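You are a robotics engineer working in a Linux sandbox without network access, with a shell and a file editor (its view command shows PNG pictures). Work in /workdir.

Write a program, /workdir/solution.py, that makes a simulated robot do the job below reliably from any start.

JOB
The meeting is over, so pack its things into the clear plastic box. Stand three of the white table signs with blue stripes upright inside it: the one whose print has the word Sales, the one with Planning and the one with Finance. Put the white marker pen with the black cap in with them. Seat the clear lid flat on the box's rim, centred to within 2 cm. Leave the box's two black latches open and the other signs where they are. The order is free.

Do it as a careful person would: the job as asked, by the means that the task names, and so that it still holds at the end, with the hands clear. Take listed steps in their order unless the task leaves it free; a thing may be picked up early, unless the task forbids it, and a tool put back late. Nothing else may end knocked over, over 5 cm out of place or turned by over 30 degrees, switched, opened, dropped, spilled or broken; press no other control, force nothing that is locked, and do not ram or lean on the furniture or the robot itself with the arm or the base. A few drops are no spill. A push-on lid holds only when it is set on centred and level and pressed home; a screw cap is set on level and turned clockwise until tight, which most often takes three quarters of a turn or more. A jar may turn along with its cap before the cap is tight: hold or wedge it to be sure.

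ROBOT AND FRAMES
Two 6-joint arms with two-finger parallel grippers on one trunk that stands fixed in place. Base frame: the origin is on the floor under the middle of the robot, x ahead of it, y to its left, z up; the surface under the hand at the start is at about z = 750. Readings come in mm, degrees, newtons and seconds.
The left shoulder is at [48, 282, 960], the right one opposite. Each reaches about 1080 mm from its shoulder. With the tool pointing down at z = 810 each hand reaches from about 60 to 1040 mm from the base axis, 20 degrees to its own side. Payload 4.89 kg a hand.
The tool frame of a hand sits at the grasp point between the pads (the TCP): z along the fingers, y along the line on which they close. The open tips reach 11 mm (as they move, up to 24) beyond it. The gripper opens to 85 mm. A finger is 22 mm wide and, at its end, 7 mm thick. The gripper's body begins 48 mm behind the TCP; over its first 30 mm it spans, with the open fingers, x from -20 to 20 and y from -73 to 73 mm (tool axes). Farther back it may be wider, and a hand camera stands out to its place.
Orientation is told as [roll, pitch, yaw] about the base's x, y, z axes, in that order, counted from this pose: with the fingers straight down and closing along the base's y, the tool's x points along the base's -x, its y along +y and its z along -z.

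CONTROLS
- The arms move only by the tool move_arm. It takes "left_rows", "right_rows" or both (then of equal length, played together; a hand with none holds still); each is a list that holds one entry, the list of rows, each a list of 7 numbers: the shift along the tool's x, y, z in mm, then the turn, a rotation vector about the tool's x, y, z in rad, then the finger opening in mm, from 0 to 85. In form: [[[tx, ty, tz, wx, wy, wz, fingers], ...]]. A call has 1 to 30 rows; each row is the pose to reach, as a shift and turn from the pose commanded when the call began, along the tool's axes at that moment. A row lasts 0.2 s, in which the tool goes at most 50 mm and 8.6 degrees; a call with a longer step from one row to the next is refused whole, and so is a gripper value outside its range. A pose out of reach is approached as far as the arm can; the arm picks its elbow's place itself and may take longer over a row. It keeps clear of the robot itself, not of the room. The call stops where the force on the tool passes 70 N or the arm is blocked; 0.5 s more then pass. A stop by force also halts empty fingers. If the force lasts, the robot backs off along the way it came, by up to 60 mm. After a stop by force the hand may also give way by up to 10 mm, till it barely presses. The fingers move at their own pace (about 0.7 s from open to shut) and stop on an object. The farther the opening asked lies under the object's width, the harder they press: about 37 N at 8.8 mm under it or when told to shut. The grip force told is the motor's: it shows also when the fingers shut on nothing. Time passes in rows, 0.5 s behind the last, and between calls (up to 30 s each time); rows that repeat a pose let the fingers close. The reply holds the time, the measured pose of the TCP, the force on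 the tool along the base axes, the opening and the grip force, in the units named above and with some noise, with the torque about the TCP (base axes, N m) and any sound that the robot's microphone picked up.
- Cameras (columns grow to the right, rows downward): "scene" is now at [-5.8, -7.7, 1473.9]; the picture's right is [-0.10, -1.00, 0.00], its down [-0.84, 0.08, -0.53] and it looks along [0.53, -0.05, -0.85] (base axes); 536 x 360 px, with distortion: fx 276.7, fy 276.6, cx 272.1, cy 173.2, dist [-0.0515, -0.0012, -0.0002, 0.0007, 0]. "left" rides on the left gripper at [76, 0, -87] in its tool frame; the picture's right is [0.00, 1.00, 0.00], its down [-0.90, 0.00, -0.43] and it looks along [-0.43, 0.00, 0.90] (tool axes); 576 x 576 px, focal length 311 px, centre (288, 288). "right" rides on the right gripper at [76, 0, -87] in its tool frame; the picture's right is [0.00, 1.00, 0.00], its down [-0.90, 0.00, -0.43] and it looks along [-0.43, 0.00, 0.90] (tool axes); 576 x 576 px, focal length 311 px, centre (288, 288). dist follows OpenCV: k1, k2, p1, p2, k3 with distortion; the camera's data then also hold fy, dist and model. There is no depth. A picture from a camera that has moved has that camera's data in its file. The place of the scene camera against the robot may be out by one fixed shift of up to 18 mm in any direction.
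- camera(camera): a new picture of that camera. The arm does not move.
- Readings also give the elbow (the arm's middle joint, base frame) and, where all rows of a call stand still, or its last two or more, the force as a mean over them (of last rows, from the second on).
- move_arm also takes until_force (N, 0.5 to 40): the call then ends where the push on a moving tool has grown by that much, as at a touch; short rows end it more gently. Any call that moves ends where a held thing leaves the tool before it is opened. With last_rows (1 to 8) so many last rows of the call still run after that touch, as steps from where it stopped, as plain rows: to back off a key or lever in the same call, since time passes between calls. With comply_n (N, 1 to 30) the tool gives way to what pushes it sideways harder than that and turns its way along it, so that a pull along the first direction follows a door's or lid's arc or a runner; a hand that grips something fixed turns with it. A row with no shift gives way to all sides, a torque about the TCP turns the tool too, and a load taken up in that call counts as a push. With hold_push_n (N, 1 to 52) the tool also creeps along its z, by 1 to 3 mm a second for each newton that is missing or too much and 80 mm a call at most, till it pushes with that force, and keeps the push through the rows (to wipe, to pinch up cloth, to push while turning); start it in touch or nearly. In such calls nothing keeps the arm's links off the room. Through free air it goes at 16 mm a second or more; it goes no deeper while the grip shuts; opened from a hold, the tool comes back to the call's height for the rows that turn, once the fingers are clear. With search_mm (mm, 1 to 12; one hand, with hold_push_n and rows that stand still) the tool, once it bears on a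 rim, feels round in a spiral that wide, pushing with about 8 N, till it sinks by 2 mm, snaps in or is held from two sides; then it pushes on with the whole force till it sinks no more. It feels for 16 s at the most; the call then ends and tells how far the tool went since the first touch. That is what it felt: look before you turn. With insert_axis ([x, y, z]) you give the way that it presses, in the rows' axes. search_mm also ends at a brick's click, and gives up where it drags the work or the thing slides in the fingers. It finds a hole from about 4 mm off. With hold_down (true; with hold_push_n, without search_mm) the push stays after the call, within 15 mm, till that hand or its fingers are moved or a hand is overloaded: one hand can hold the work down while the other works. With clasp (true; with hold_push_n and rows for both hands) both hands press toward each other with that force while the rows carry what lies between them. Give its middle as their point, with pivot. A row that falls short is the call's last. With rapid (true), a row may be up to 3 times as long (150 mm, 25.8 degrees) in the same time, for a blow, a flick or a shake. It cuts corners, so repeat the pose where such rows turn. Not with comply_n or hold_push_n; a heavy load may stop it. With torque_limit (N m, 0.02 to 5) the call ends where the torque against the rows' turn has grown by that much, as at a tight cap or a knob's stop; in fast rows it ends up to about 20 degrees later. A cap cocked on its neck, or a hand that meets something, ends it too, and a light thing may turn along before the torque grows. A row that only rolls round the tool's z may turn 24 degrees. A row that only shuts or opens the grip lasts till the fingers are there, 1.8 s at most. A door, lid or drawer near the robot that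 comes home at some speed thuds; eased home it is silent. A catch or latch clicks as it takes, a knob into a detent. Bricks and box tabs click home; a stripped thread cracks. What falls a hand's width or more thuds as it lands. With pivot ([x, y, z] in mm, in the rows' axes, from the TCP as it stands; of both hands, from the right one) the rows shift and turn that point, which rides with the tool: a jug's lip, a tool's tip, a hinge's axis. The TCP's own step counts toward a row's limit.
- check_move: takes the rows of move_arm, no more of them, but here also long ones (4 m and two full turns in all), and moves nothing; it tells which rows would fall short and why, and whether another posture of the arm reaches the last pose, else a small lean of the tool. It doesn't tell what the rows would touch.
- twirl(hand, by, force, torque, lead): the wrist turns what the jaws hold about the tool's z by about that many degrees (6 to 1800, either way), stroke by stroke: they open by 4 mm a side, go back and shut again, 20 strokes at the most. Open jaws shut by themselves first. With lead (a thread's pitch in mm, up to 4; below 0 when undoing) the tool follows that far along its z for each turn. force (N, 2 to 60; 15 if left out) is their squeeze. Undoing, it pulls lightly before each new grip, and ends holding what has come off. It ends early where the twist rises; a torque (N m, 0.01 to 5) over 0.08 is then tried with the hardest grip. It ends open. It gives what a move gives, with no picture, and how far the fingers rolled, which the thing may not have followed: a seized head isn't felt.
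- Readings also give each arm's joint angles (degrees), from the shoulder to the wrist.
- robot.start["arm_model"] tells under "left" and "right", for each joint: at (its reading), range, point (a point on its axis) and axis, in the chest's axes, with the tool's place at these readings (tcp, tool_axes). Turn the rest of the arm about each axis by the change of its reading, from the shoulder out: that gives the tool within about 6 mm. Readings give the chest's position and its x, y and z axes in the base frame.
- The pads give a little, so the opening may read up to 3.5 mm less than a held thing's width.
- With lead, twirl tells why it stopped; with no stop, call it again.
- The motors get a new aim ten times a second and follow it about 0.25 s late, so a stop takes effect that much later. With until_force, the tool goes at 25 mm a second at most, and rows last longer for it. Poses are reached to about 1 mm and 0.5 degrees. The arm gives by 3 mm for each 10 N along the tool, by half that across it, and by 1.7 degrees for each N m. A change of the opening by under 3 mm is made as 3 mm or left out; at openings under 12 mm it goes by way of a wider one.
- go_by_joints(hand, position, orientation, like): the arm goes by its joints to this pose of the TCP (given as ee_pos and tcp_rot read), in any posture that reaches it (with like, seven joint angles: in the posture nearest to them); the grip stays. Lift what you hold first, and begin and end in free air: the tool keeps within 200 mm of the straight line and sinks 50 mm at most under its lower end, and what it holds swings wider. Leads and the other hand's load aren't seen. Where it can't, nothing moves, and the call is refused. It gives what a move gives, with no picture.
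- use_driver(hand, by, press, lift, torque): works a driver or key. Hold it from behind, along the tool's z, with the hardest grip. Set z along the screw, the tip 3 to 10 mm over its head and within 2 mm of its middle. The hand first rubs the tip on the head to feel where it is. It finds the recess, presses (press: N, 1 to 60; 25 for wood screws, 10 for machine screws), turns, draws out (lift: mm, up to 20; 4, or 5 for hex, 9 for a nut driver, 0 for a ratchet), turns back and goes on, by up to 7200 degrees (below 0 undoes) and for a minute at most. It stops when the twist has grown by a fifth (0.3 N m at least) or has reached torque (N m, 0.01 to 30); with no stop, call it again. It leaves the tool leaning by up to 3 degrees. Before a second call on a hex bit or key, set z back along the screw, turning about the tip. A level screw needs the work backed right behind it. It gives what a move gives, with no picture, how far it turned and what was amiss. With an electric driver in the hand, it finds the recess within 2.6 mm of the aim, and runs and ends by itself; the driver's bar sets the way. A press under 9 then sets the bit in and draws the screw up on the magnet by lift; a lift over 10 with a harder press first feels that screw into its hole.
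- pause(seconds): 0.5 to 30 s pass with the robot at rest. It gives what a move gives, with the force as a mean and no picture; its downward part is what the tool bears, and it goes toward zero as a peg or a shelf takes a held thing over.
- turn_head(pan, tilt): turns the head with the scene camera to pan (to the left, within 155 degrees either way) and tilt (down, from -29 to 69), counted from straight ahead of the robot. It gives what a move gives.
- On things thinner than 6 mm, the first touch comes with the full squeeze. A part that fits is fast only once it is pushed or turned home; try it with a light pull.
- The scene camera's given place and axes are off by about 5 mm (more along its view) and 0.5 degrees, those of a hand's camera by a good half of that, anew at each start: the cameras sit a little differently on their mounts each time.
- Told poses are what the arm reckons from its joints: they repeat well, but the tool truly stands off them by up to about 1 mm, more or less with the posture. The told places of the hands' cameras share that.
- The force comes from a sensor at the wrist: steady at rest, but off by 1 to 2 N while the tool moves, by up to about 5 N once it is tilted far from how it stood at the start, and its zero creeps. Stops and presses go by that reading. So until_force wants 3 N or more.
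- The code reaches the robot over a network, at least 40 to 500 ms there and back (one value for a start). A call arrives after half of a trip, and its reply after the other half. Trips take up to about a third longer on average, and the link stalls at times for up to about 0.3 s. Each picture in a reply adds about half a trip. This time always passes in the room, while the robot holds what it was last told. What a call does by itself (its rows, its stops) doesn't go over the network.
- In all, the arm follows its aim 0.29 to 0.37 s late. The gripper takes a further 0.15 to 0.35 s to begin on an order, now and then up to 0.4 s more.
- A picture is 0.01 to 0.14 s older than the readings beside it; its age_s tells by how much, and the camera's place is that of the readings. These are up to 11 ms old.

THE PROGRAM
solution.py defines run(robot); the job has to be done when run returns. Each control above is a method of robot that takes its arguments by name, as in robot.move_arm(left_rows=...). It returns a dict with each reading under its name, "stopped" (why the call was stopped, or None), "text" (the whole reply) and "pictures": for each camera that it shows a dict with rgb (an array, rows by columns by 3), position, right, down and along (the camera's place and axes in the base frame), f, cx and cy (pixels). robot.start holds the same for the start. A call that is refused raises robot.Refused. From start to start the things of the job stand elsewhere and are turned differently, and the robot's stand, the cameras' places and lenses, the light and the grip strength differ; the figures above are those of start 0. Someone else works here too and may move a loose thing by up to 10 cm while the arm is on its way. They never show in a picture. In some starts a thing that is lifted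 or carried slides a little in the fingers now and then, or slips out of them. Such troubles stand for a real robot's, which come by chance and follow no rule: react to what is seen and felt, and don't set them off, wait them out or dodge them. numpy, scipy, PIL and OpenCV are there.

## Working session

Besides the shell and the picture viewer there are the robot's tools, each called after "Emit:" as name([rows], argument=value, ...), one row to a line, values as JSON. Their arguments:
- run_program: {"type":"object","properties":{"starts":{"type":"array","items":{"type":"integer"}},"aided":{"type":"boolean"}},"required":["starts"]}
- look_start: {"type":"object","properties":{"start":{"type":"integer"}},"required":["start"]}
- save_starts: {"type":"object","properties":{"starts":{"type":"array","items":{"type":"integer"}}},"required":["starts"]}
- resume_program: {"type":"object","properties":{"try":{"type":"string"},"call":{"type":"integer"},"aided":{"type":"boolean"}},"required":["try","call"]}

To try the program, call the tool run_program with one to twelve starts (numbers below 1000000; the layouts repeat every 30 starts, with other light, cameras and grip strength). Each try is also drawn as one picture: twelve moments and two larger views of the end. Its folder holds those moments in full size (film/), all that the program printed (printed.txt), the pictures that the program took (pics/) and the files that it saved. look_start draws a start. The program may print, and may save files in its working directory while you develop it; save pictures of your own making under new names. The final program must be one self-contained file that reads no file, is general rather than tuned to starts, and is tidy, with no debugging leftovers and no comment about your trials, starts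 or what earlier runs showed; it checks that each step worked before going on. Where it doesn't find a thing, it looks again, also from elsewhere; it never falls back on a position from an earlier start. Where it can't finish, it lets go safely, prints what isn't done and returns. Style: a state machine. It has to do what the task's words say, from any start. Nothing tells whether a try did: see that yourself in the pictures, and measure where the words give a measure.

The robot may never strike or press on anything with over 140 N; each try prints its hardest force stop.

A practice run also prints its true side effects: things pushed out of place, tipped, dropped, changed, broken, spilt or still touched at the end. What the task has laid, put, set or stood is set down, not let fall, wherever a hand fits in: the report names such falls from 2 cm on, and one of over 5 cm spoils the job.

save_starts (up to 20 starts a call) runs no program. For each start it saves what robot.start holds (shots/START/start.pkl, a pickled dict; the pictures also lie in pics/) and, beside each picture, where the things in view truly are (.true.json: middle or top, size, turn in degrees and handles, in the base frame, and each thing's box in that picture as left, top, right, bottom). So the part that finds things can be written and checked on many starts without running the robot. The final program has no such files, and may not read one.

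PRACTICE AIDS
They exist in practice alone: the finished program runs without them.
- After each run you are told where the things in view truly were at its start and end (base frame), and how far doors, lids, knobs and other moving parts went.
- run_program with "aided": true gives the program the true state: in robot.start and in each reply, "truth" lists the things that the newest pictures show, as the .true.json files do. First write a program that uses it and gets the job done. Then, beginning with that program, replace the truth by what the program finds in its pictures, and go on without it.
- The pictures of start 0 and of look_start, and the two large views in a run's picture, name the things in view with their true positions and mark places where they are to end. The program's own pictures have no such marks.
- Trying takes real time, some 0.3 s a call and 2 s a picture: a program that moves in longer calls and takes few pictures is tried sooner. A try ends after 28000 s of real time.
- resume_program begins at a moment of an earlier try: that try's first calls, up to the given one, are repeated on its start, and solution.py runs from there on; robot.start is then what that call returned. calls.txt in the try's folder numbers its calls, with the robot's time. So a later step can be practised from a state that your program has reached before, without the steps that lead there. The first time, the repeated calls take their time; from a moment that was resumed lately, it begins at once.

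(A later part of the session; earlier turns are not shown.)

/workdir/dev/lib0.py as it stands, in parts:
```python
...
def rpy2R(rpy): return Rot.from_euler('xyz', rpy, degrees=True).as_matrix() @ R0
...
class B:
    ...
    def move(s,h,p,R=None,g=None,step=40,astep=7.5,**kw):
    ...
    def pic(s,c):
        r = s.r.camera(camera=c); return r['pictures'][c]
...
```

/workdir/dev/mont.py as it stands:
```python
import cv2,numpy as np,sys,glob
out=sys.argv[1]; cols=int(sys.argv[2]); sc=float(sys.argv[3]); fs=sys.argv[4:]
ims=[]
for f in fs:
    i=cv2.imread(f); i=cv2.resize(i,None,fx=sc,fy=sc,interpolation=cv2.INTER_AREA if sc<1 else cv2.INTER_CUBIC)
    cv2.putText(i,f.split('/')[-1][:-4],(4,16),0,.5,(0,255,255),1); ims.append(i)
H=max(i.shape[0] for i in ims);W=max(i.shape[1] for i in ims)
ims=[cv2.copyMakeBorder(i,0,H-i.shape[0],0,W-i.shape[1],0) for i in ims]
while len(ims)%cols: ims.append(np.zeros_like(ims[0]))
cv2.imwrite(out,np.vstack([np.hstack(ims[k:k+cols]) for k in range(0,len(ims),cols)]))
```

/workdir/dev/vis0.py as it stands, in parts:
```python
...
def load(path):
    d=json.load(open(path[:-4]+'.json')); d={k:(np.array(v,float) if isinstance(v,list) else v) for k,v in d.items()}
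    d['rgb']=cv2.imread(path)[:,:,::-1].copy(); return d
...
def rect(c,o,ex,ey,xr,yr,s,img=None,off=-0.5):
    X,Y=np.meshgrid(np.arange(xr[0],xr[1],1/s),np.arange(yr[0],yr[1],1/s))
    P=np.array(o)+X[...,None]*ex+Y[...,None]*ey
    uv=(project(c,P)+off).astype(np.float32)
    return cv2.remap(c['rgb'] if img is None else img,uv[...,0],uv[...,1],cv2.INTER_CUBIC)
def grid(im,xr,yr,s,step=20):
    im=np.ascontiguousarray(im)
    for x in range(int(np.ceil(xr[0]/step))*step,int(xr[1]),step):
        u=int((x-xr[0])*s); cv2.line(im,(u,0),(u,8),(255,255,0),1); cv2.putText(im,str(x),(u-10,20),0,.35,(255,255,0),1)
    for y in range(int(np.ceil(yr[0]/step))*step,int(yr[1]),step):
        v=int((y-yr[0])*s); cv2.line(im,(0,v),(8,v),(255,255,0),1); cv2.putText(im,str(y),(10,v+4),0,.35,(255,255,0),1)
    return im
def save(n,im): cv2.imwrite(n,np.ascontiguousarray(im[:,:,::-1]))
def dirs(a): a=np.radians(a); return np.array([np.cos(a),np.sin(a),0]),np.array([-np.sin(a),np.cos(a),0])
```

Emit:
run_program(starts=[0], aided=true)

```text
start 0: the program ran to its end; ended at 178 s after 119 calls; force stops 0; side effects: none; picture: runs/007_start0/film.png
truly, at the start (base frame, mm): table sign middle [823.0, -175.0, 804.0], turned 85.0 degrees; storage box top [665.0, 264.0, 754.0], turned -93.0 degrees; table sign middle [562.0, -517.0, 804.0], turned 40.0 degrees; table sign middle [386.0, 32.0, 804.0], turned 167.0 degrees; marker pen middle [558.0, 530.0, 759.0], turned -90.0 degrees; clear box lid middle [530.0, -210.0, 758.0], turned 8.0 degrees; rim of the clear storage box top [665.0, 264.0, 881.0], turned -93.0 degrees; clear storage box middle [665.0, 264.0, 822.0], turned -93.0 degrees; right latch of the clear box middle [653.0, 56.0, 860.0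], turned to 158.0 degrees (shut 0.0, open 158.0); left latch of the clear box middle [677.0, 472.0, 860.0], turned to 158.0 degrees (shut 0.0, open 158.0)
truly, at the end (base frame, mm): table sign middle [823.0, -175.0, 804.0], turned 85.0 degrees; storage box top [665.0, 267.0, 754.0], turned -93.0 degrees; table sign middle [562.0, -517.0, 804.0], turned 40.0 degrees; table sign middle [386.0, 32.0, 804.0], turned 167.0 degrees; marker pen middle [558.0, 530.0, 759.0], turned -90.0 degrees; clear box lid middle [666.0, 267.0, 889.0], turned 86.0 degrees; rim of the clear storage box top [665.0, 267.0, 881.0], turned -93.0 degrees; clear storage box middle [665.0, 267.0, 822.0], turned -93.0 degrees; left latch of the clear box middle [677.0, 474.0, 860.0], turned to 158.0 degrees (shut 0.0, open 158.0); right latch of the clear box middle [653.0, 59.0, 860.0], turned to 158.0 degrees (shut 0.0, open 158.0); black marker pen cap middle [611.0, 530.0, 760.0], turned -90.0 degrees
truly, parts that move: right latch of the clear box turns from 0 (shut) to 158 (open) degrees: 158 at the start, 158 to 158 on the way, 158 at the end; left latch of the clear box turns from 0 (shut) to 158 (open) degrees: 158 at the start, 158 to 158 on the way, 158 at the end; right cable flap turns from 0 (shut) to 100 (open) degrees: -0 at the start, -0 to -0 on the way, -0 at the end
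0 0 [750.0, 895.0]
regrip 121.1 [519.6, 275.3, 911.4] [-0.3, -0.1, 86.5] F [-0.1, -0.7, 1.7] T [0.06, -0.13, -0.11] w 28.8 37.2 None
offset 0 -3
    clear box lid [664.0, 267.0, 906.0] 87.0 3 [890.0, 922.0]
    clear storage box [657.0, 267.0, 822.0] -93.0 0 [750.0, 895.0]
near 127.1 [524.6, 275.2, 927.4] [-1.5, 0.0, 86.7] F [-0.5, -0.5, 4.7] T [-0.08, -0.51, 0.0] w 28.1 36.4 None
touch 128.6 [524.5, 275.2, 927.4] [-1.3, 0.0, 86.6] F [0.1, 0.7, 3.0] T [-0.32, 0.13, 0.03] w 28.1 36.5 stopped in row 3 (ri
    clear box lid [663.0, 267.0, 896.0] 87.0 3 [881.0, 912.0]
    clear storage box [660.0, 267.0, 822.0] -93.0 0 [750.0, 895.0]
    clear box lid [664.0, 268.0, 896.0] 87.0 3 [881.0, 912.0]
    clear storage box [660.0, 267.0, 822.0] -93.0 0 [750.0, 895.0]
regrip 134.9 [526.2, 276.1, 918.6] [0.1, -0.1, 87.0] F [-2.1, -0.9, 1.1] T [0.05, -0.02, -0.26] w 26.9 36.9 None
offset 0 -6
    clear box lid [669.0, 265.0, 916.0] 86.0 4 [896.0, 936.0]
    clear storage box [663.0, 267.0, 822.0] -93.0 0 [750.0, 895.0]
near 141.2 [528.3, 275.1, 932.0] [-0.4, 0.0, 86.6] F [1.6, 1.9, 11.4] T [-0.09, -0.03, 0.01] w 26.4 36.9 None
touch 142.6 [528.5, 275.1, 932.1] [-0.2, 0.0, 86.6] F [0.5, 0.3, 2.9] T [-0.19, 0.16, 0.0] w 26.4 36.3 stopped in row 3 (ri
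    clear box lid [668.0, 266.0, 902.0] 86.0 0 [893.0, 911.0]
    clear storage box [663.0, 267.0, 822.0] -93.0 0 [750.0, 895.0]
    clear box lid [666.0, 266.0, 896.0] 87.0 3 [881.0, 912.0]
    clear storage box [663.0, 267.0, 822.0] -93.0 0 [750.0, 895.0]
regrip 149.4 [528.2, 274.5, 918.5] [0.0, -0.3, 87.0] F [-0.4, 0.0, 0.9] T [-0.02, -0.04, -0.02] w 28.1 36.6 None
offset 0 -12
    clear box lid [678.0, 265.0, 908.0] 87.0 1 [898.0, 919.0]
    clear storage box [665.0, 267.0, 822.0] -93.0 0 [750.0, 895.0]
near 155.7 [538.3, 274.7, 930.0] [-1.7, 0.1, 86.8] F [0.6, -1.8, 7.3] T [0.01, -0.62, 0.0] w 27.6 36.5 None
touch 157.2 [538.3, 274.9, 930.0] [-1.6, 0.1, 86.7] F [-0.6, 0.3, 2.9] T [-0.33, -0.35, 0.04] w 27.6 36.9 stopped in row 4 (ri
    clear box lid [678.0, 266.0, 902.0] 87.0 1 [892.0, 911.0]
    clear storage box [665.0, 267.0, 822.0] -93.0 0 [750.0, 895.0]
    clear box lid [677.0, 266.0, 902.0] 87.0 1 [892.0, 911.0]
    clear storage box [665.0, 267.0, 822.0] -93.0 0 [750.0, 895.0]
regrip 163.6 [539.4, 273.8, 925.3] [-0.1, 0.0, 86.5] F [-0.5, 0.2, 0.9] T [0.07, 0.01, 0.04] w 29.3 36.8 None
    clear box lid [666.0, 267.0, 889.0] 86.0 0 [881.0, 897.0]
    clear storage box [665.0, 267.0, 822.0] -93.0 0 [750.0, 895.0]
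```

```bash
cd /workdir; cut -c1-170 runs/007_start0/printed.txt | head -75; P=runs/007_start0/pics; F=($(ls $P/*_right.png $P/*_left.png | grep -v 000_)); echo ${F[@]}; python3 dev/mont.py viz/a.png 3 1 ${F[@]:0:6}
```

```text
grip 10.4 [511.1, -74.1, 781.4] [-0.1, 0.2, 8.0] F [0.7, 0.0, 1.3] T [0.01, 0.14, 0.03] w 28.3 36.7 None
up 14.2 [510.1, -73.0, 979.4] [0.4, 0.2, 8.0] F [-0.3, 0.4, -1.8] T [0.18, -0.01, -0.02] w 28.1 36.7 None
    clear box lid [529.0, -209.0, 941.0] 8.0 6 [917.0, 965.0]
    clear storage box [665.0, 264.0, 822.0] -93.0 0 [750.0, 895.0]
over 19.5 [527.4, 271.6, 978.2] [0.1, 0.4, 86.7] F [-0.4, -0.1, -1.1] T [0.03, 0.17, -0.01] w 28.1 36.6 None
    clear box lid [665.0, 263.0, 939.0] 87.0 6 [915.0, 963.0]
    clear storage box [665.0, 264.0, 822.0] -93.0 0 [750.0, 895.0]
level 21.4 [527.7, 271.5, 951.0] [-4.8, -0.3, 86.6] F [-0.6, 0.2, -0.7] T [0.0, 0.15, 0.0] w 28.1 36.9 None
    clear box lid [668.0, 263.0, 923.0] 87.0 1 [911.0, 936.0]
    clear storage box [665.0, 264.0, 822.0] -93.0 0 [750.0, 895.0]
offset 0 0
    clear box lid [668.0, 263.0, 906.0] 87.0 1 [894.0, 918.0]
    clear storage box [665.0, 264.0, 822.0] -93.0 0 [750.0, 895.0]
near 25.7 [526.9, 271.7, 926.4] [-1.3, 0.0, 87.0] F [-1.0, -0.3, 2.3] T [-0.02, -0.55, -0.05] w 28.1 36.6 None
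touch 28.5 [526.9, 271.8, 915.4] [-1.4, -0.1, 86.9] F [-0.2, 0.1, 1.6] T [0.09, -0.33, -0.03] w 27.6 36.5 stopped in row 10 (r
    clear box lid [666.0, 264.0, 890.0] 87.0 0 [881.0, 898.0]
    clear storage box [665.0, 264.0, 822.0] -93.0 0 [750.0, 895.0]
    clear box lid [666.0, 264.0, 889.0] 87.0 0 [881.0, 897.0]
    clear storage box [665.0, 264.0, 822.0] -93.0 0 [750.0, 895.0]
regrip 39.1 [528.3, 272.3, 911.5] [-0.2, 0.1, 86.8] F [-0.2, -0.5, 0.9] T [0.28, -0.21, -0.1] w 28.8 36.2 None
offset 3 0
    clear box lid [668.0, 266.0, 912.0] 86.0 0 [902.0, 921.0]
    clear storage box [665.0, 264.0, 822.0] -93.0 0 [750.0, 895.0]
near 45.1 [527.4, 275.6, 926.7] [-1.2, 0.0, 86.6] F [-1.0, -1.3, 2.8] T [-0.12, -0.55, -0.21] w 28.3 36.9 None
touch 48.4 [526.6, 275.8, 913.4] [-1.3, -0.2, 86.7] F [-0.6, -0.2, 1.5] T [-0.02, -0.34, 0.0] w 28.3 36.4 stopped in row 12 (r
    clear box lid [665.0, 267.0, 890.0] 87.0 0 [881.0, 898.0]
    clear storage box [665.0, 265.0, 822.0] -93.0 0 [750.0, 895.0]
    clear box lid [665.0, 267.0, 889.0] 87.0 0 [881.0, 897.0]
    clear storage box [665.0, 265.0, 822.0] -93.0 0 [750.0, 895.0]
regrip 54.4 [526.7, 274.4, 911.9] [-0.4, -0.3, 86.7] F [-1.5, -0.3, 0.9] T [0.41, -0.4, 0.15] w 28.8 36.7 None
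offset 6 0
    clear box lid [668.0, 273.0, 906.0] 87.0 2 [890.0, 922.0]
    clear storage box [664.0, 266.0, 822.0] -94.0 0 [750.0, 895.0]
near 60.5 [527.4, 279.8, 927.0] [-1.0, -0.4, 86.7] F [0.1, -1.2, 4.6] T [-0.07, -0.62, -0.02] w 28.1 36.7 None
touch 61.9 [527.4, 279.9, 927.0] [-0.8, -0.5, 86.6] F [-0.5, -0.3, 2.7] T [-0.13, -0.27, 0.07] w 28.1 36.4 stopped in row 4 (ri
    clear box lid [666.0, 273.0, 901.0] 86.0 1 [891.0, 911.0]
    clear storage box [664.0, 266.0, 822.0] -94.0 0 [750.0, 895.0]
    clear box lid [666.0, 273.0, 901.0] 86.0 1 [891.0, 911.0]
    clear storage box [664.0, 266.0, 822.0] -94.0 0 [750.0, 895.0]
regrip 72.2 [528.1, 281.0, 924.7] [0.2, -0.1, 86.6] F [-0.2, -0.2, 2.8] T [-0.26, 0.02, 0.01] w 28.8 36.8 None
offset 10 0
    clear box lid [668.0, 277.0, 906.0] 87.0 2 [891.0, 921.0]
    clear storage box [663.0, 266.0, 822.0] -94.0 0 [750.0, 895.0]
near 78.5 [527.2, 284.1, 929.3] [-1.4, -0.1, 86.9] F [1.0, -0.5, 8.2] T [-0.08, -0.67, 0.04] w 27.6 36.4 None
touch 79.9 [527.1, 284.2, 929.3] [-1.3, -0.1, 86.9] F [-0.6, 0.7, 2.2] T [-0.19, -0.33, 0.05] w 27.6 36.7 stopped in row 3 (ri
    clear box lid [666.0, 277.0, 902.0] 87.0 1 [891.0, 913.0]
    clear storage box [663.0, 266.0, 822.0] -94.0 0 [750.0, 895.0]
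    clear box lid [667.0, 277.0, 902.0] 87.0 1 [891.0, 913.0]
    clear storage box [663.0, 266.0, 822.0] -94.0 0 [750.0, 895.0]
regrip 86.0 [529.4, 284.2, 925.6] [-0.1, 0.0, 86.6] F [-1.1, -0.3, 2.8] T [0.08, -0.15, -0.02] w 29.3 36.6 None
offset 0 3
    clear box lid [663.0, 267.0, 912.0] 87.0 0 [902.0, 922.0]
    clear storage box [663.0, 266.0, 822.0] -94.0 0 [750.0, 895.0]
near 92.4 [522.8, 274.5, 926.0] [-1.2, -0.2, 86.6] F [-0.7, -0.1, 1.7] T [-0.12, -0.5, -0.16] w 28.3 36.4 None
touch 95.5 [521.7, 274.1, 913.3] [-1.3, -0.3, 86.7] F [-0.5, -0.3, 1.3] T [0.13, -0.31, 0.02] w 28.3 36.8 stopped in row 12 (r
    clear box lid [661.0, 267.0, 890.0] 87.0 0 [881.0, 898.0]
    clear storage box [662.0, 266.0, 822.0] -94.0 0 [750.0, 895.0]
    clear box lid [661.0, 267.0, 889.0] 87.0 0 [881.0, 897.0]
    clear storage box [662.0, 266.0, 822.0] -94.0 0 [750.0, 895.0]
regrip 101.5 [523.0, 273.9, 911.6] [-0.4, -0.3, 86.6] F [-0.5, 0.0, 1.1] T [0.01, -0.1, -0.08] w 28.8 37.0 None
offset 0 6
    clear box lid [659.0, 267.0, 907.0] 87.0 2 [892.0, 921.0]
    clear storage box [661.0, 267.0, 822.0] -93.0 0 [750.0, 895.0]
near 107.6 [519.1, 274.7, 926.5] [-1.4, -0.1, 86.6] F [1.4, -0.9, 1.7] T [0.16, -0.53, -0.03] w 28.1 36.8 None
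touch 110.7 [517.5, 274.9, 914.5] [-1.4, 0.0, 86.6] F [-0.4, 0.3, 1.8] T [-0.19, -0.36, 0.0] w 28.1 36.8 stopped in row 12 (r
    clear box lid [657.0, 267.0, 890.0] 86.0 0 [881.0, 898.0]
    clear storage box [659.0, 267.0, 822.0] -94.0 0 [750.0, 895.0]
    clear box lid [657.0, 267.0, 889.0] 86.0 0 [881.0, 897.0]
    clear storage box [659.0, 267.0, 822.0] -94.0 0 [750.0, 895.0]
regrip 121.1 [519.6, 275.3, 911.4] [-0.3, -0.1, 86.5] F [-0.1, -0.7, 1.7] T [0.06, -0.13, -0.11] w 28.8 37.2 None
offset 0 -3
    clear box lid [664.0, 267.0, 906.0] 87.0 3 [890.0, 922.0]
    clear storage box [657.0, 267.0, 822.0] -93.0 0 [750.0, 895.0]
near 127.1 [524.6, 275.2, 927.4] [-1.5, 0.0, 86.7] F [-0.5, -0.5, 4.7] T [-0.08, -0.51, 0.0] w 28.1 36.4 None
touch 128.6 [524.5, 275.2, 927.4] [-1.3, 0.0, 86.6] F [0.1, 0.7, 3.0] T [-0.32, 0.13, 0.03] w 28.1 36.5 stopped in row 3 (ri
runs/007_start0/pics/015_right.png runs/007_start0/pics/024_right.png runs/007_start0/pics/025_left.png runs/007_start0/pics/052_right.png runs/007_start0/pics/053_left.png runs/007_start0/pics/091_right.png runs/007_start0/pics/092_left.png
```

View /workdir/viz/a.png

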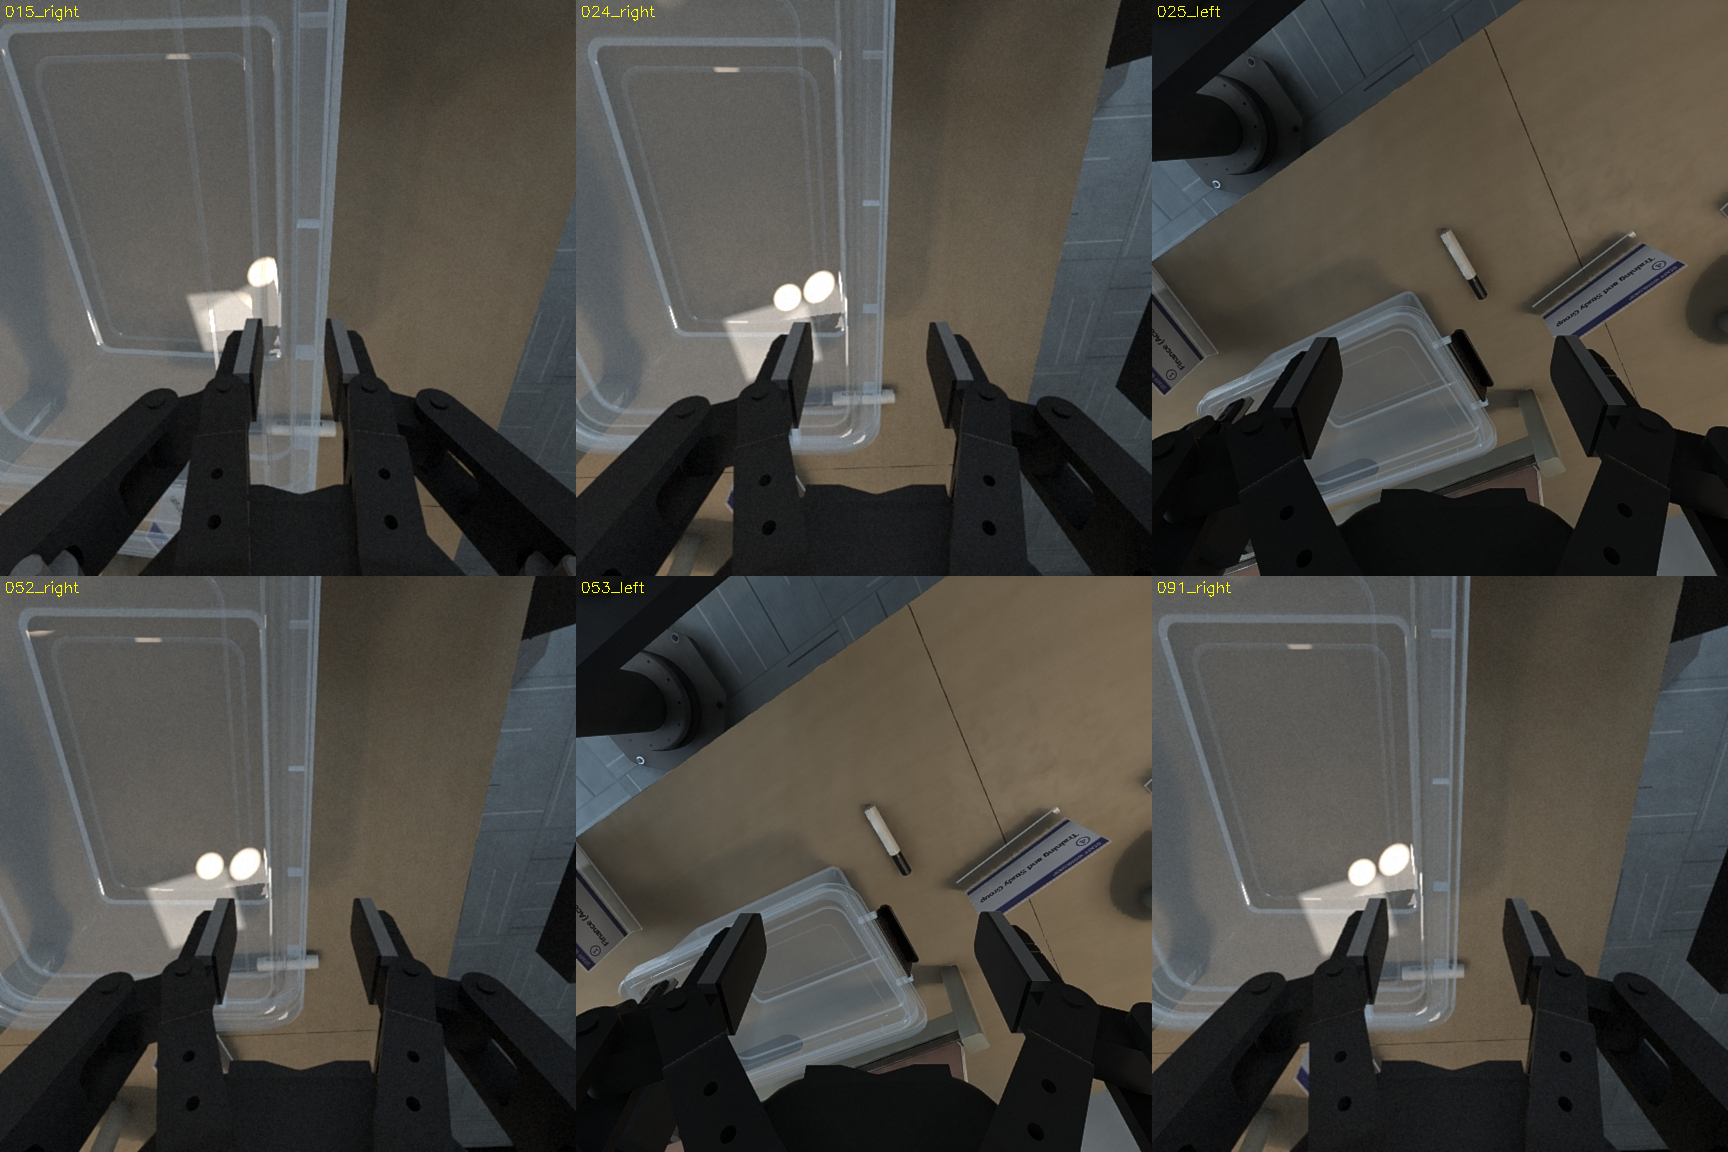

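```bash
cd /workdir; python3 - <<'E'
import sys; sys.path.insert(0,'dev')
from vis0 import *
def ray(c,u,v):
    d=c['right']*(u+.5-c['cx'])/c['f']+c['down']*(v+.5-c['cy'])/c['f']+c['along']; return c['position'],d/np.linalg.norm(d)
def tri(rs):
    A=sum(np.eye(3)-np.outer(d,d) for o,d in rs); b=sum((np.eye(3)-np.outer(d,d))@o for o,d in rs); return np.linalg.solve(A,b)
P='runs/006_start0/pics/'
a,b,c,d=[load(P+f'{n}_right.png') for n in ('029','031','034','036')]
print('pink bottom corner',tri([ray(a,368,383),ray(c,1470-1152,378),ray(d,122,912-576)]))
ex,ey=dirs(0)
ims=[grid(rect(k,[905,-430,905],ex,ey,(-150,150),(-150,150),1.5),(-150,150),(-150,150),1.5) for k in (a,b,c,d)]
z=np.array([0,0,-1.])
ims2=[grid(rect(k,[950,0,750],-ey,z,(-100,500),(-400,50),1.5),(-100,500),(-400,50),1.5,40) for k in (d,load('shots/0/pics/000_right.png'))]
save('viz/a.png',np.vstack([np.hstack(ims),np.hstack(ims2)]))
E
```

```text
pink bottom corner [ 891.47695182 -333.09792643  887.81909001]
```

View /workdir/viz/a.png

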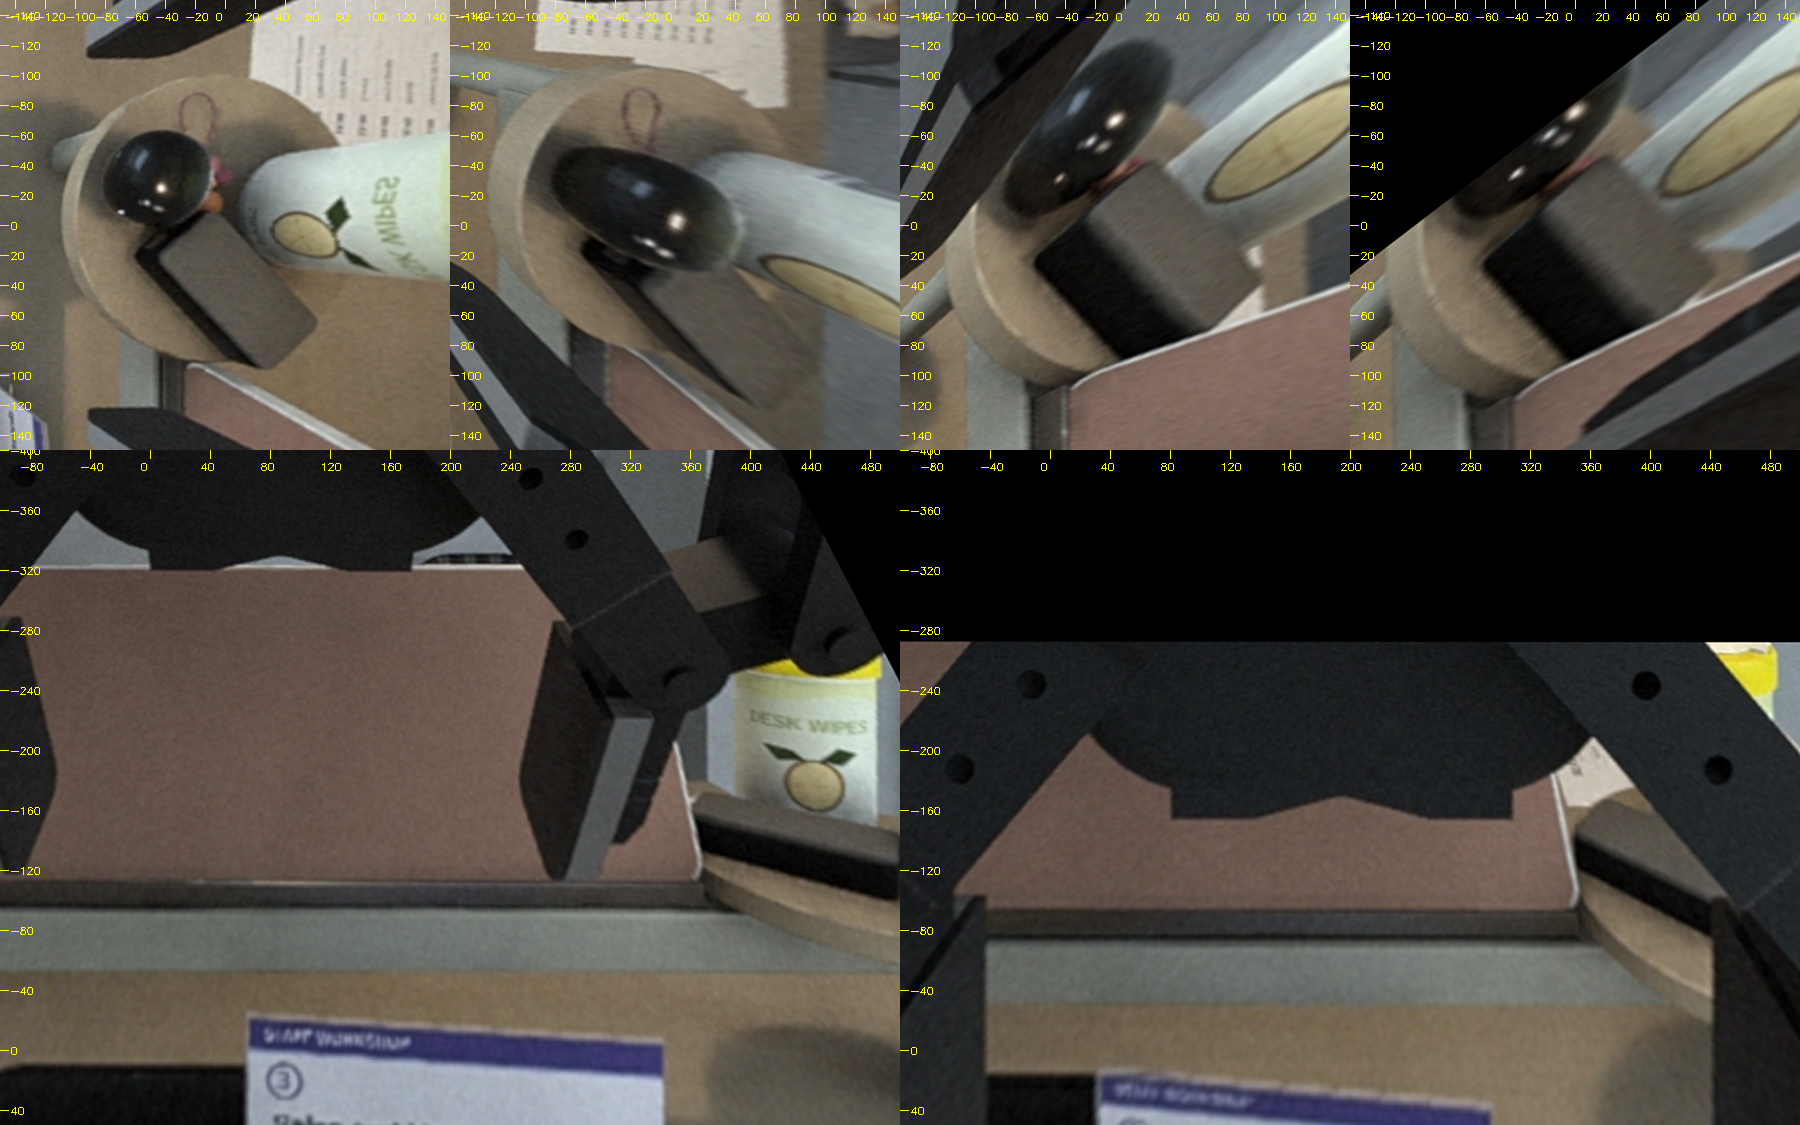

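```bash
cd /workdir; cat > dev/e5.py <<'E'
def run(robot):
    b=B(robot)
    b.move('left',np.array([450,550,1150.]),rpy2R([0,0,-30]))
    for p,rpy in [((550,-100,950),(0,-55,0)),((650,-100,1150),(0,-35,0)),((720,-100,1200),(0,-5,0)),((650,-100,940),(0,-65,0)),((770,-200,1000),(0,-30,90)),((800,-330,1120),(0,-20,90))]:
        b.move('right',np.array(p,float),rpy2R(rpy)); b.pic('right')
    b.move('right',np.array([500,-250,1100.]),rpy2R([0,0,0]))
    b.move('left',np.array([600,680,1000.]),rpy2R([0,-45,-30])); b.pic('left')
    b.move('left',np.array([800,700,1130.]),rpy2R([0,-35,-80])); b.pic('left')
    b.move('left',np.array([450,550,1150.]),rpy2R([0,0,-30]))
    # accuracy of poses with an exactly known command
    h='right'
    for k in range(3):
        b.last=robot.move_arm(right_rows=[[[0,0,0,0,0,0,85]]]); print('zero',b.last['right_ee_pos'],b.last['right_tcp_rot'])
    for k in range(8):
        d=30 if k%2==0 else -30
        b.last=robot.move_arm(right_rows=[[[0,0,d/2,0,0,0,85],[0,0,d,0,0,0,85]]+[[0,0,d,0,0,0,85]]*(0 if k<4 else 4)]); print('updown',b.last['right_ee_pos'],b.last['right_tcp_rot'])
    for k in range(8):
        d=1 if k<4 else -1
        b.last=robot.move_arm(right_rows=[[[0,d,0,0,0,d*.003,85]]*2]); print('small',b.last['right_ee_pos'],b.last['right_tcp_rot'])
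    print(robot.check_move(right_rows=[[[-600,0,0,0,0,0,85]]]))
    print(robot.check_move(right_rows=[[[0,450,0,0,0,0,85],[0,750,0,0,0,0,85]]]))
    print(robot.check_move(right_rows=[[[0,45,0,0,0,0,85]]]))
E
cat dev/lib0.py dev/e5.py > solution.py
```

```text
(no output)
```

Emit:
run_program(starts=[0], aided=true)

```text
start 0: the program ran to its end; ended at 62 s after 41 calls; force stops 0; side effects: none; picture: runs/008_start0/film.png
truly, at the start (base frame, mm): table sign middle [823.0, -175.0, 804.0], turned 85.0 degrees; storage box top [665.0, 264.0, 754.0], turned -93.0 degrees; table sign middle [562.0, -517.0, 804.0], turned 40.0 degrees; table sign middle [386.0, 32.0, 804.0], turned 167.0 degrees; marker pen middle [558.0, 530.0, 759.0], turned -90.0 degrees; clear box lid middle [530.0, -210.0, 758.0], turned 8.0 degrees; rim of the clear storage box top [665.0, 264.0, 881.0], turned -93.0 degrees; clear storage box middle [665.0, 264.0, 822.0], turned -93.0 degrees; right latch of the clear box middle [653.0, 56.0, 860.0], turned to 158.0 degrees (shut 0.0, open 158.0); left latch of the clear box middle [677.0, 472.0, 860.0], turned to 158.0 degrees (shut 0.0, open 158.0)
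truly, at the end (base frame, mm): table sign middle [823.0, -175.0, 804.0], turned 85.0 degrees; storage box top [665.0, 264.0, 754.0], turned -93.0 degrees; table sign middle [562.0, -517.0, 804.0], turned 40.0 degrees; table sign middle [386.0, 32.0, 804.0], turned 167.0 degrees; marker pen middle [558.0, 530.0, 759.0], turned -90.0 degrees; clear box lid middle [530.0, -210.0, 758.0], turned 8.0 degrees; rim of the clear storage box top [665.0, 264.0, 881.0], turned -93.0 degrees; left latch of the clear box middle [677.0, 472.0, 860.0], turned to 158.0 degrees (shut 0.0, open 158.0); right latch of the clear box middle [653.0, 56.0, 860.0], turned to 158.0 degrees (shut 0.0, open 158.0); black marker pen cap middle [611.0, 530.0, 760.0], turned -90.0 degrees; earbud case lid middle [845.0, -462.0, 937.0], turned to -0.0 degrees (shut 0.0, open 100.0); earbud case middle [845.0, -462.0, 916.0], turned -70.0 degrees
truly, parts that move: right latch of the clear box turns from 0 (shut) to 158 (open) degrees: 158 at the start, 158 to 158 on the way, 158 at the end; left latch of the clear box turns from 0 (shut) to 158 (open) degrees: 158 at the start, 158 to 158 on the way, 158 at the end; right cable flap turns from 0 (shut) to 100 (open) degrees: -0 at the start, -0 to -0 on the way, -0 at the end; canister flap turns from 0 (shut) to 130 (open) degrees: -0 at the start, -0 to -0 on the way, -0 at the end; earbud case lid turns from 0 (shut) to 100 (open) degrees: -0 at the start, -0 to -0 on the way, -0 at the end
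marker pen cap', 'centre': [611.0, 530.0, 760.0], 'size': [21.0, 18.0, 46.0], 'yaw': -90.0, 'tilt': 90, 'foot_top_z': [749.0, 772.0]}, {'name': 'earbud case lid', 'centre': [845.0, -462.0, 937.0], 'handles': [[820.0, -471.0, 931.0]], 'moves': 'turns', 'axis': [-0.34, 0.94, 0.0], 'pivot': [871.0, -452.0, 926.0], 'now': -0.0, 'shut_open': [0.0, 100.0]}, {'name': 'earbud case', 'centre': [845.0, -462.0, 916.0], 'size': [61.0, 53.0, 22.0], 'yaw': -70.0, 'tilt': 0, 'foot_top_z': [905.0, 927.0]}], 'pictures': {}}
{'stopped': None, 'text': 'every row is in reach', 'every row is in reach': '', 'truth': [{'name': 'table sign', 'centre': [823.0, -175.0, 804.0], 'size': [200.0, 50.0, 108.0], 'yaw': 85.0, 'tilt': 0, 'foot_top_z': [750.0, 857.0]}, {'name': 'storage box', 'top': [665.0, 264.0, 754.0], 'size': [311.0, 221.0], 'yaw': -93.0}, {'name': 'table sign', 'centre': [562.0, -517.0, 804.0], 'size': [200.0, 50.0, 108.0], 'yaw': 40.0, 'tilt': 0, 'foot_top_z': [750.0, 857.0]}, {'name': 'table sign', 'centre': [386.0, 32.0, 804.0], 'size': [200.0, 50.0, 108.0], 'yaw': 167.0, 'tilt': 0, 'foot_top_z': [750.0, 857.0]}, {'name': 'marker pen', 'centre': [558.0, 530.0, 759.0], 'size': [19.0, 19.0, 116.0], 'yaw': -90.0, 'tilt': 90, 'foot_top_z': [749.0, 770.0]}, {'name': 'clear box lid', 'centre': [530.0, -210.0, 758.0], 'size': [395.0, 305.0, 16.0], 'yaw': 8.0, 'tilt': 0, 'foot_top_z': [750.0, 766.0]}, {'name': 'rim of the clear storage box', 'top': [665.0, 264.0, 881.0], 'size': [401.0, 311.0], 'yaw': -93.0}, {'name': 'left latch of the clear box', 'centre': [677.0, 472.0, 860.0], 'handles': [[677.0, 470.0, 848.0]], 'moves': 'turns', 'axis': [-1.0, 0.06, 0.0], 'pivot': [676.0, 466.0, 874.0], 'now': 158.0, 'shut_open': [0.0, 158.0]}, {'name': 'right latch of the clear box', 'centre': [653.0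, 56.0, 860.0], 'handles': [[654.0, 58.0, 848.0]], 'moves': 'turns', 'axis': [1.0, -0.06, 0.0], 'pivot': [654.0, 62.0, 874.0], 'now': 158.0, 'shut_open': [0.0, 158.0]}, {'name': 'black marker pen cap', 'centre': [611.0, 530.0, 760.0], 'size': [21.0, 18.0, 46.0], 'yaw': -90.0, 'tilt': 90, 'foot_top_z': [749.0, 772.0]}, {'name': 'earbud case lid', 'centre': [845.0, -462.0, 937.0], 'handles': [[820.0, -471.0, 931.0]], 'moves': 'turns', 'axis': [-0.34, 0.94, 0.0], 'pivot': [871.0, -452.0, 926.0], 'now': -0.0, 'shut_open': [0.0, 100.0]}, {'name': 'earbud case', 'centre': [845.0, -462.0, 916.0], 'size': [61.0, 53.0, 22.0], 'yaw': -70.0, 'tilt': 0, 'foot_top_z': [905.0, 927.0]}], 'pictures': {}}
```

```bash
cd /workdir; R=$(ls -d runs/* | tail -1); cut -c1-700 $R/printed.txt; F=($(ls $R/pics/*.png | grep -v 000_)); echo ${F[@]}; python3 dev/mont.py viz/a.png 3 1 ${F[@]}
```

```text
zero [500.5, -249.3, 1100.0] [0.0, -0.1, 0.0]
zero [500.5, -249.3, 1100.0] [0.0, -0.1, 0.0]
zero [500.5, -249.3, 1100.0] [0.0, -0.1, 0.0]
updown [500.7, -249.3, 1069.5] [0.0, 0.0, 0.0]
updown [500.8, -249.4, 1099.3] [0.1, -0.2, 0.0]
updown [500.0, -249.2, 1069.2] [0.0, 0.0, 0.0]
updown [499.9, -249.3, 1099.2] [0.1, -0.1, 0.0]
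updown [500.4, -249.4, 1069.3] [0.0, -0.1, 0.0]
updown [500.3, -249.5, 1099.3] [0.0, -0.1, 0.0]
updown [500.6, -249.3, 1068.9] [0.0, -0.1, 0.0]
updown [500.3, -249.4, 1099.2] [0.0, -0.1, 0.0]
small [500.4, -248.3, 1099.1] [0.0, -0.1, -0.5]
small [500.7, -247.2, 1099.3] [0.0, -0.1, -0.5]
small [500.7, -246.3, 1099.2] [0.0, -0.1, -0.5]
small [501.1, -245.5, 1099.2] [0.0, -0.1, -1.0]
small [500.8, -246.5, 1099.2] [0.1, -0.1, -0.5]
small [500.8, -247.5, 1099.3] [0.1, -0.1, -0.5]
small [500.8, -248.3, 1099.2] [0.1, -0.1, -0.5]
small [500.6, -248.9, 1099.1] [0.1, -0.1, 0.0]
{'stopped': None, 'text': 'right hand would fall short: row 1 (row 1: joint 3 at its end (1 is at the shoulder); short by 222.0 mm and 0.0 degrees; no clear posture reaches the last pose from here)', 'right hand would fall short': 'row 1 (row 1: joint 3 at its end (1 is at the shoulder); short by 222.0 mm and 0.0 degrees; no clear posture reaches the last pose from here)', 'truth': [{'name': 'table sign', 'centre': [823.0, -175.0, 804.0], 'size': [200.0, 50.0, 108.0], 'yaw': 85.0, 'tilt': 0, 'foot_top_z': [750.0, 857.0]}, {'name': 'storage box', 'top': [665.0, 264.0, 754.0], 'size': [311.0, 221.0], 'yaw': -93.0}, {'name': 'table sign', 'centre': [562.0, -517.0, 804.0], 'size': [200.0, 50.0, 
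{'stopped': None, 'text': 'right hand would fall short: row 2 (row 2: joint 3 at its end (1 is at the shoulder); short by 211.0 mm and 0.0 degrees; no clear posture reaches the last pose from here)', 'right hand would fall short': 'row 2 (row 2: joint 3 at its end (1 is at the shoulder); short by 211.0 mm and 0.0 degrees; no clear posture reaches the last pose from here)', 'truth': [{'name': 'table sign', 'centre': [823.0, -175.0, 804.0], 'size': [200.0, 50.0, 108.0], 'yaw': 85.0, 'tilt': 0, 'foot_top_z': [750.0, 857.0]}, {'name': 'storage box', 'top': [665.0, 264.0, 754.0], 'size': [311.0, 221.0], 'yaw': -93.0}, {'name': 'table sign', 'centre': [562.0, -517.0, 804.0], 'size': [200.0, 50.0, 
{'stopped': None, 'text': 'every row is in reach', 'every row is in reach': '', 'truth': [{'name': 'table sign', 'centre': [823.0, -175.0, 804.0], 'size': [200.0, 50.0, 108.0], 'yaw': 85.0, 'tilt': 0, 'foot_top_z': [750.0, 857.0]}, {'name': 'storage box', 'top': [665.0, 264.0, 754.0], 'size': [311.0, 221.0], 'yaw': -93.0}, {'name': 'table sign', 'centre': [562.0, -517.0, 804.0], 'size': [200.0, 50.0, 108.0], 'yaw': 40.0, 'tilt': 0, 'foot_top_z': [750.0, 857.0]}, {'name': 'table sign', 'centre': [386.0, 32.0, 804.0], 'size': [200.0, 50.0, 108.0], 'yaw': 167.0, 'tilt': 0, 'foot_top_z': [750.0, 857.0]}, {'name': 'marker pen', 'centre': [558.0, 530.0, 759.0], 'size': [19.0, 19.0, 116.0], 'yaw': 
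runs/008_start0/pics/004_right.png runs/008_start0/pics/006_right.png runs/008_start0/pics/008_right.png runs/008_start0/pics/011_right.png runs/008_start0/pics/014_right.png runs/008_start0/pics/016_right.png runs/008_start0/pics/020_left.png runs/008_start0/pics/023_left.png
```

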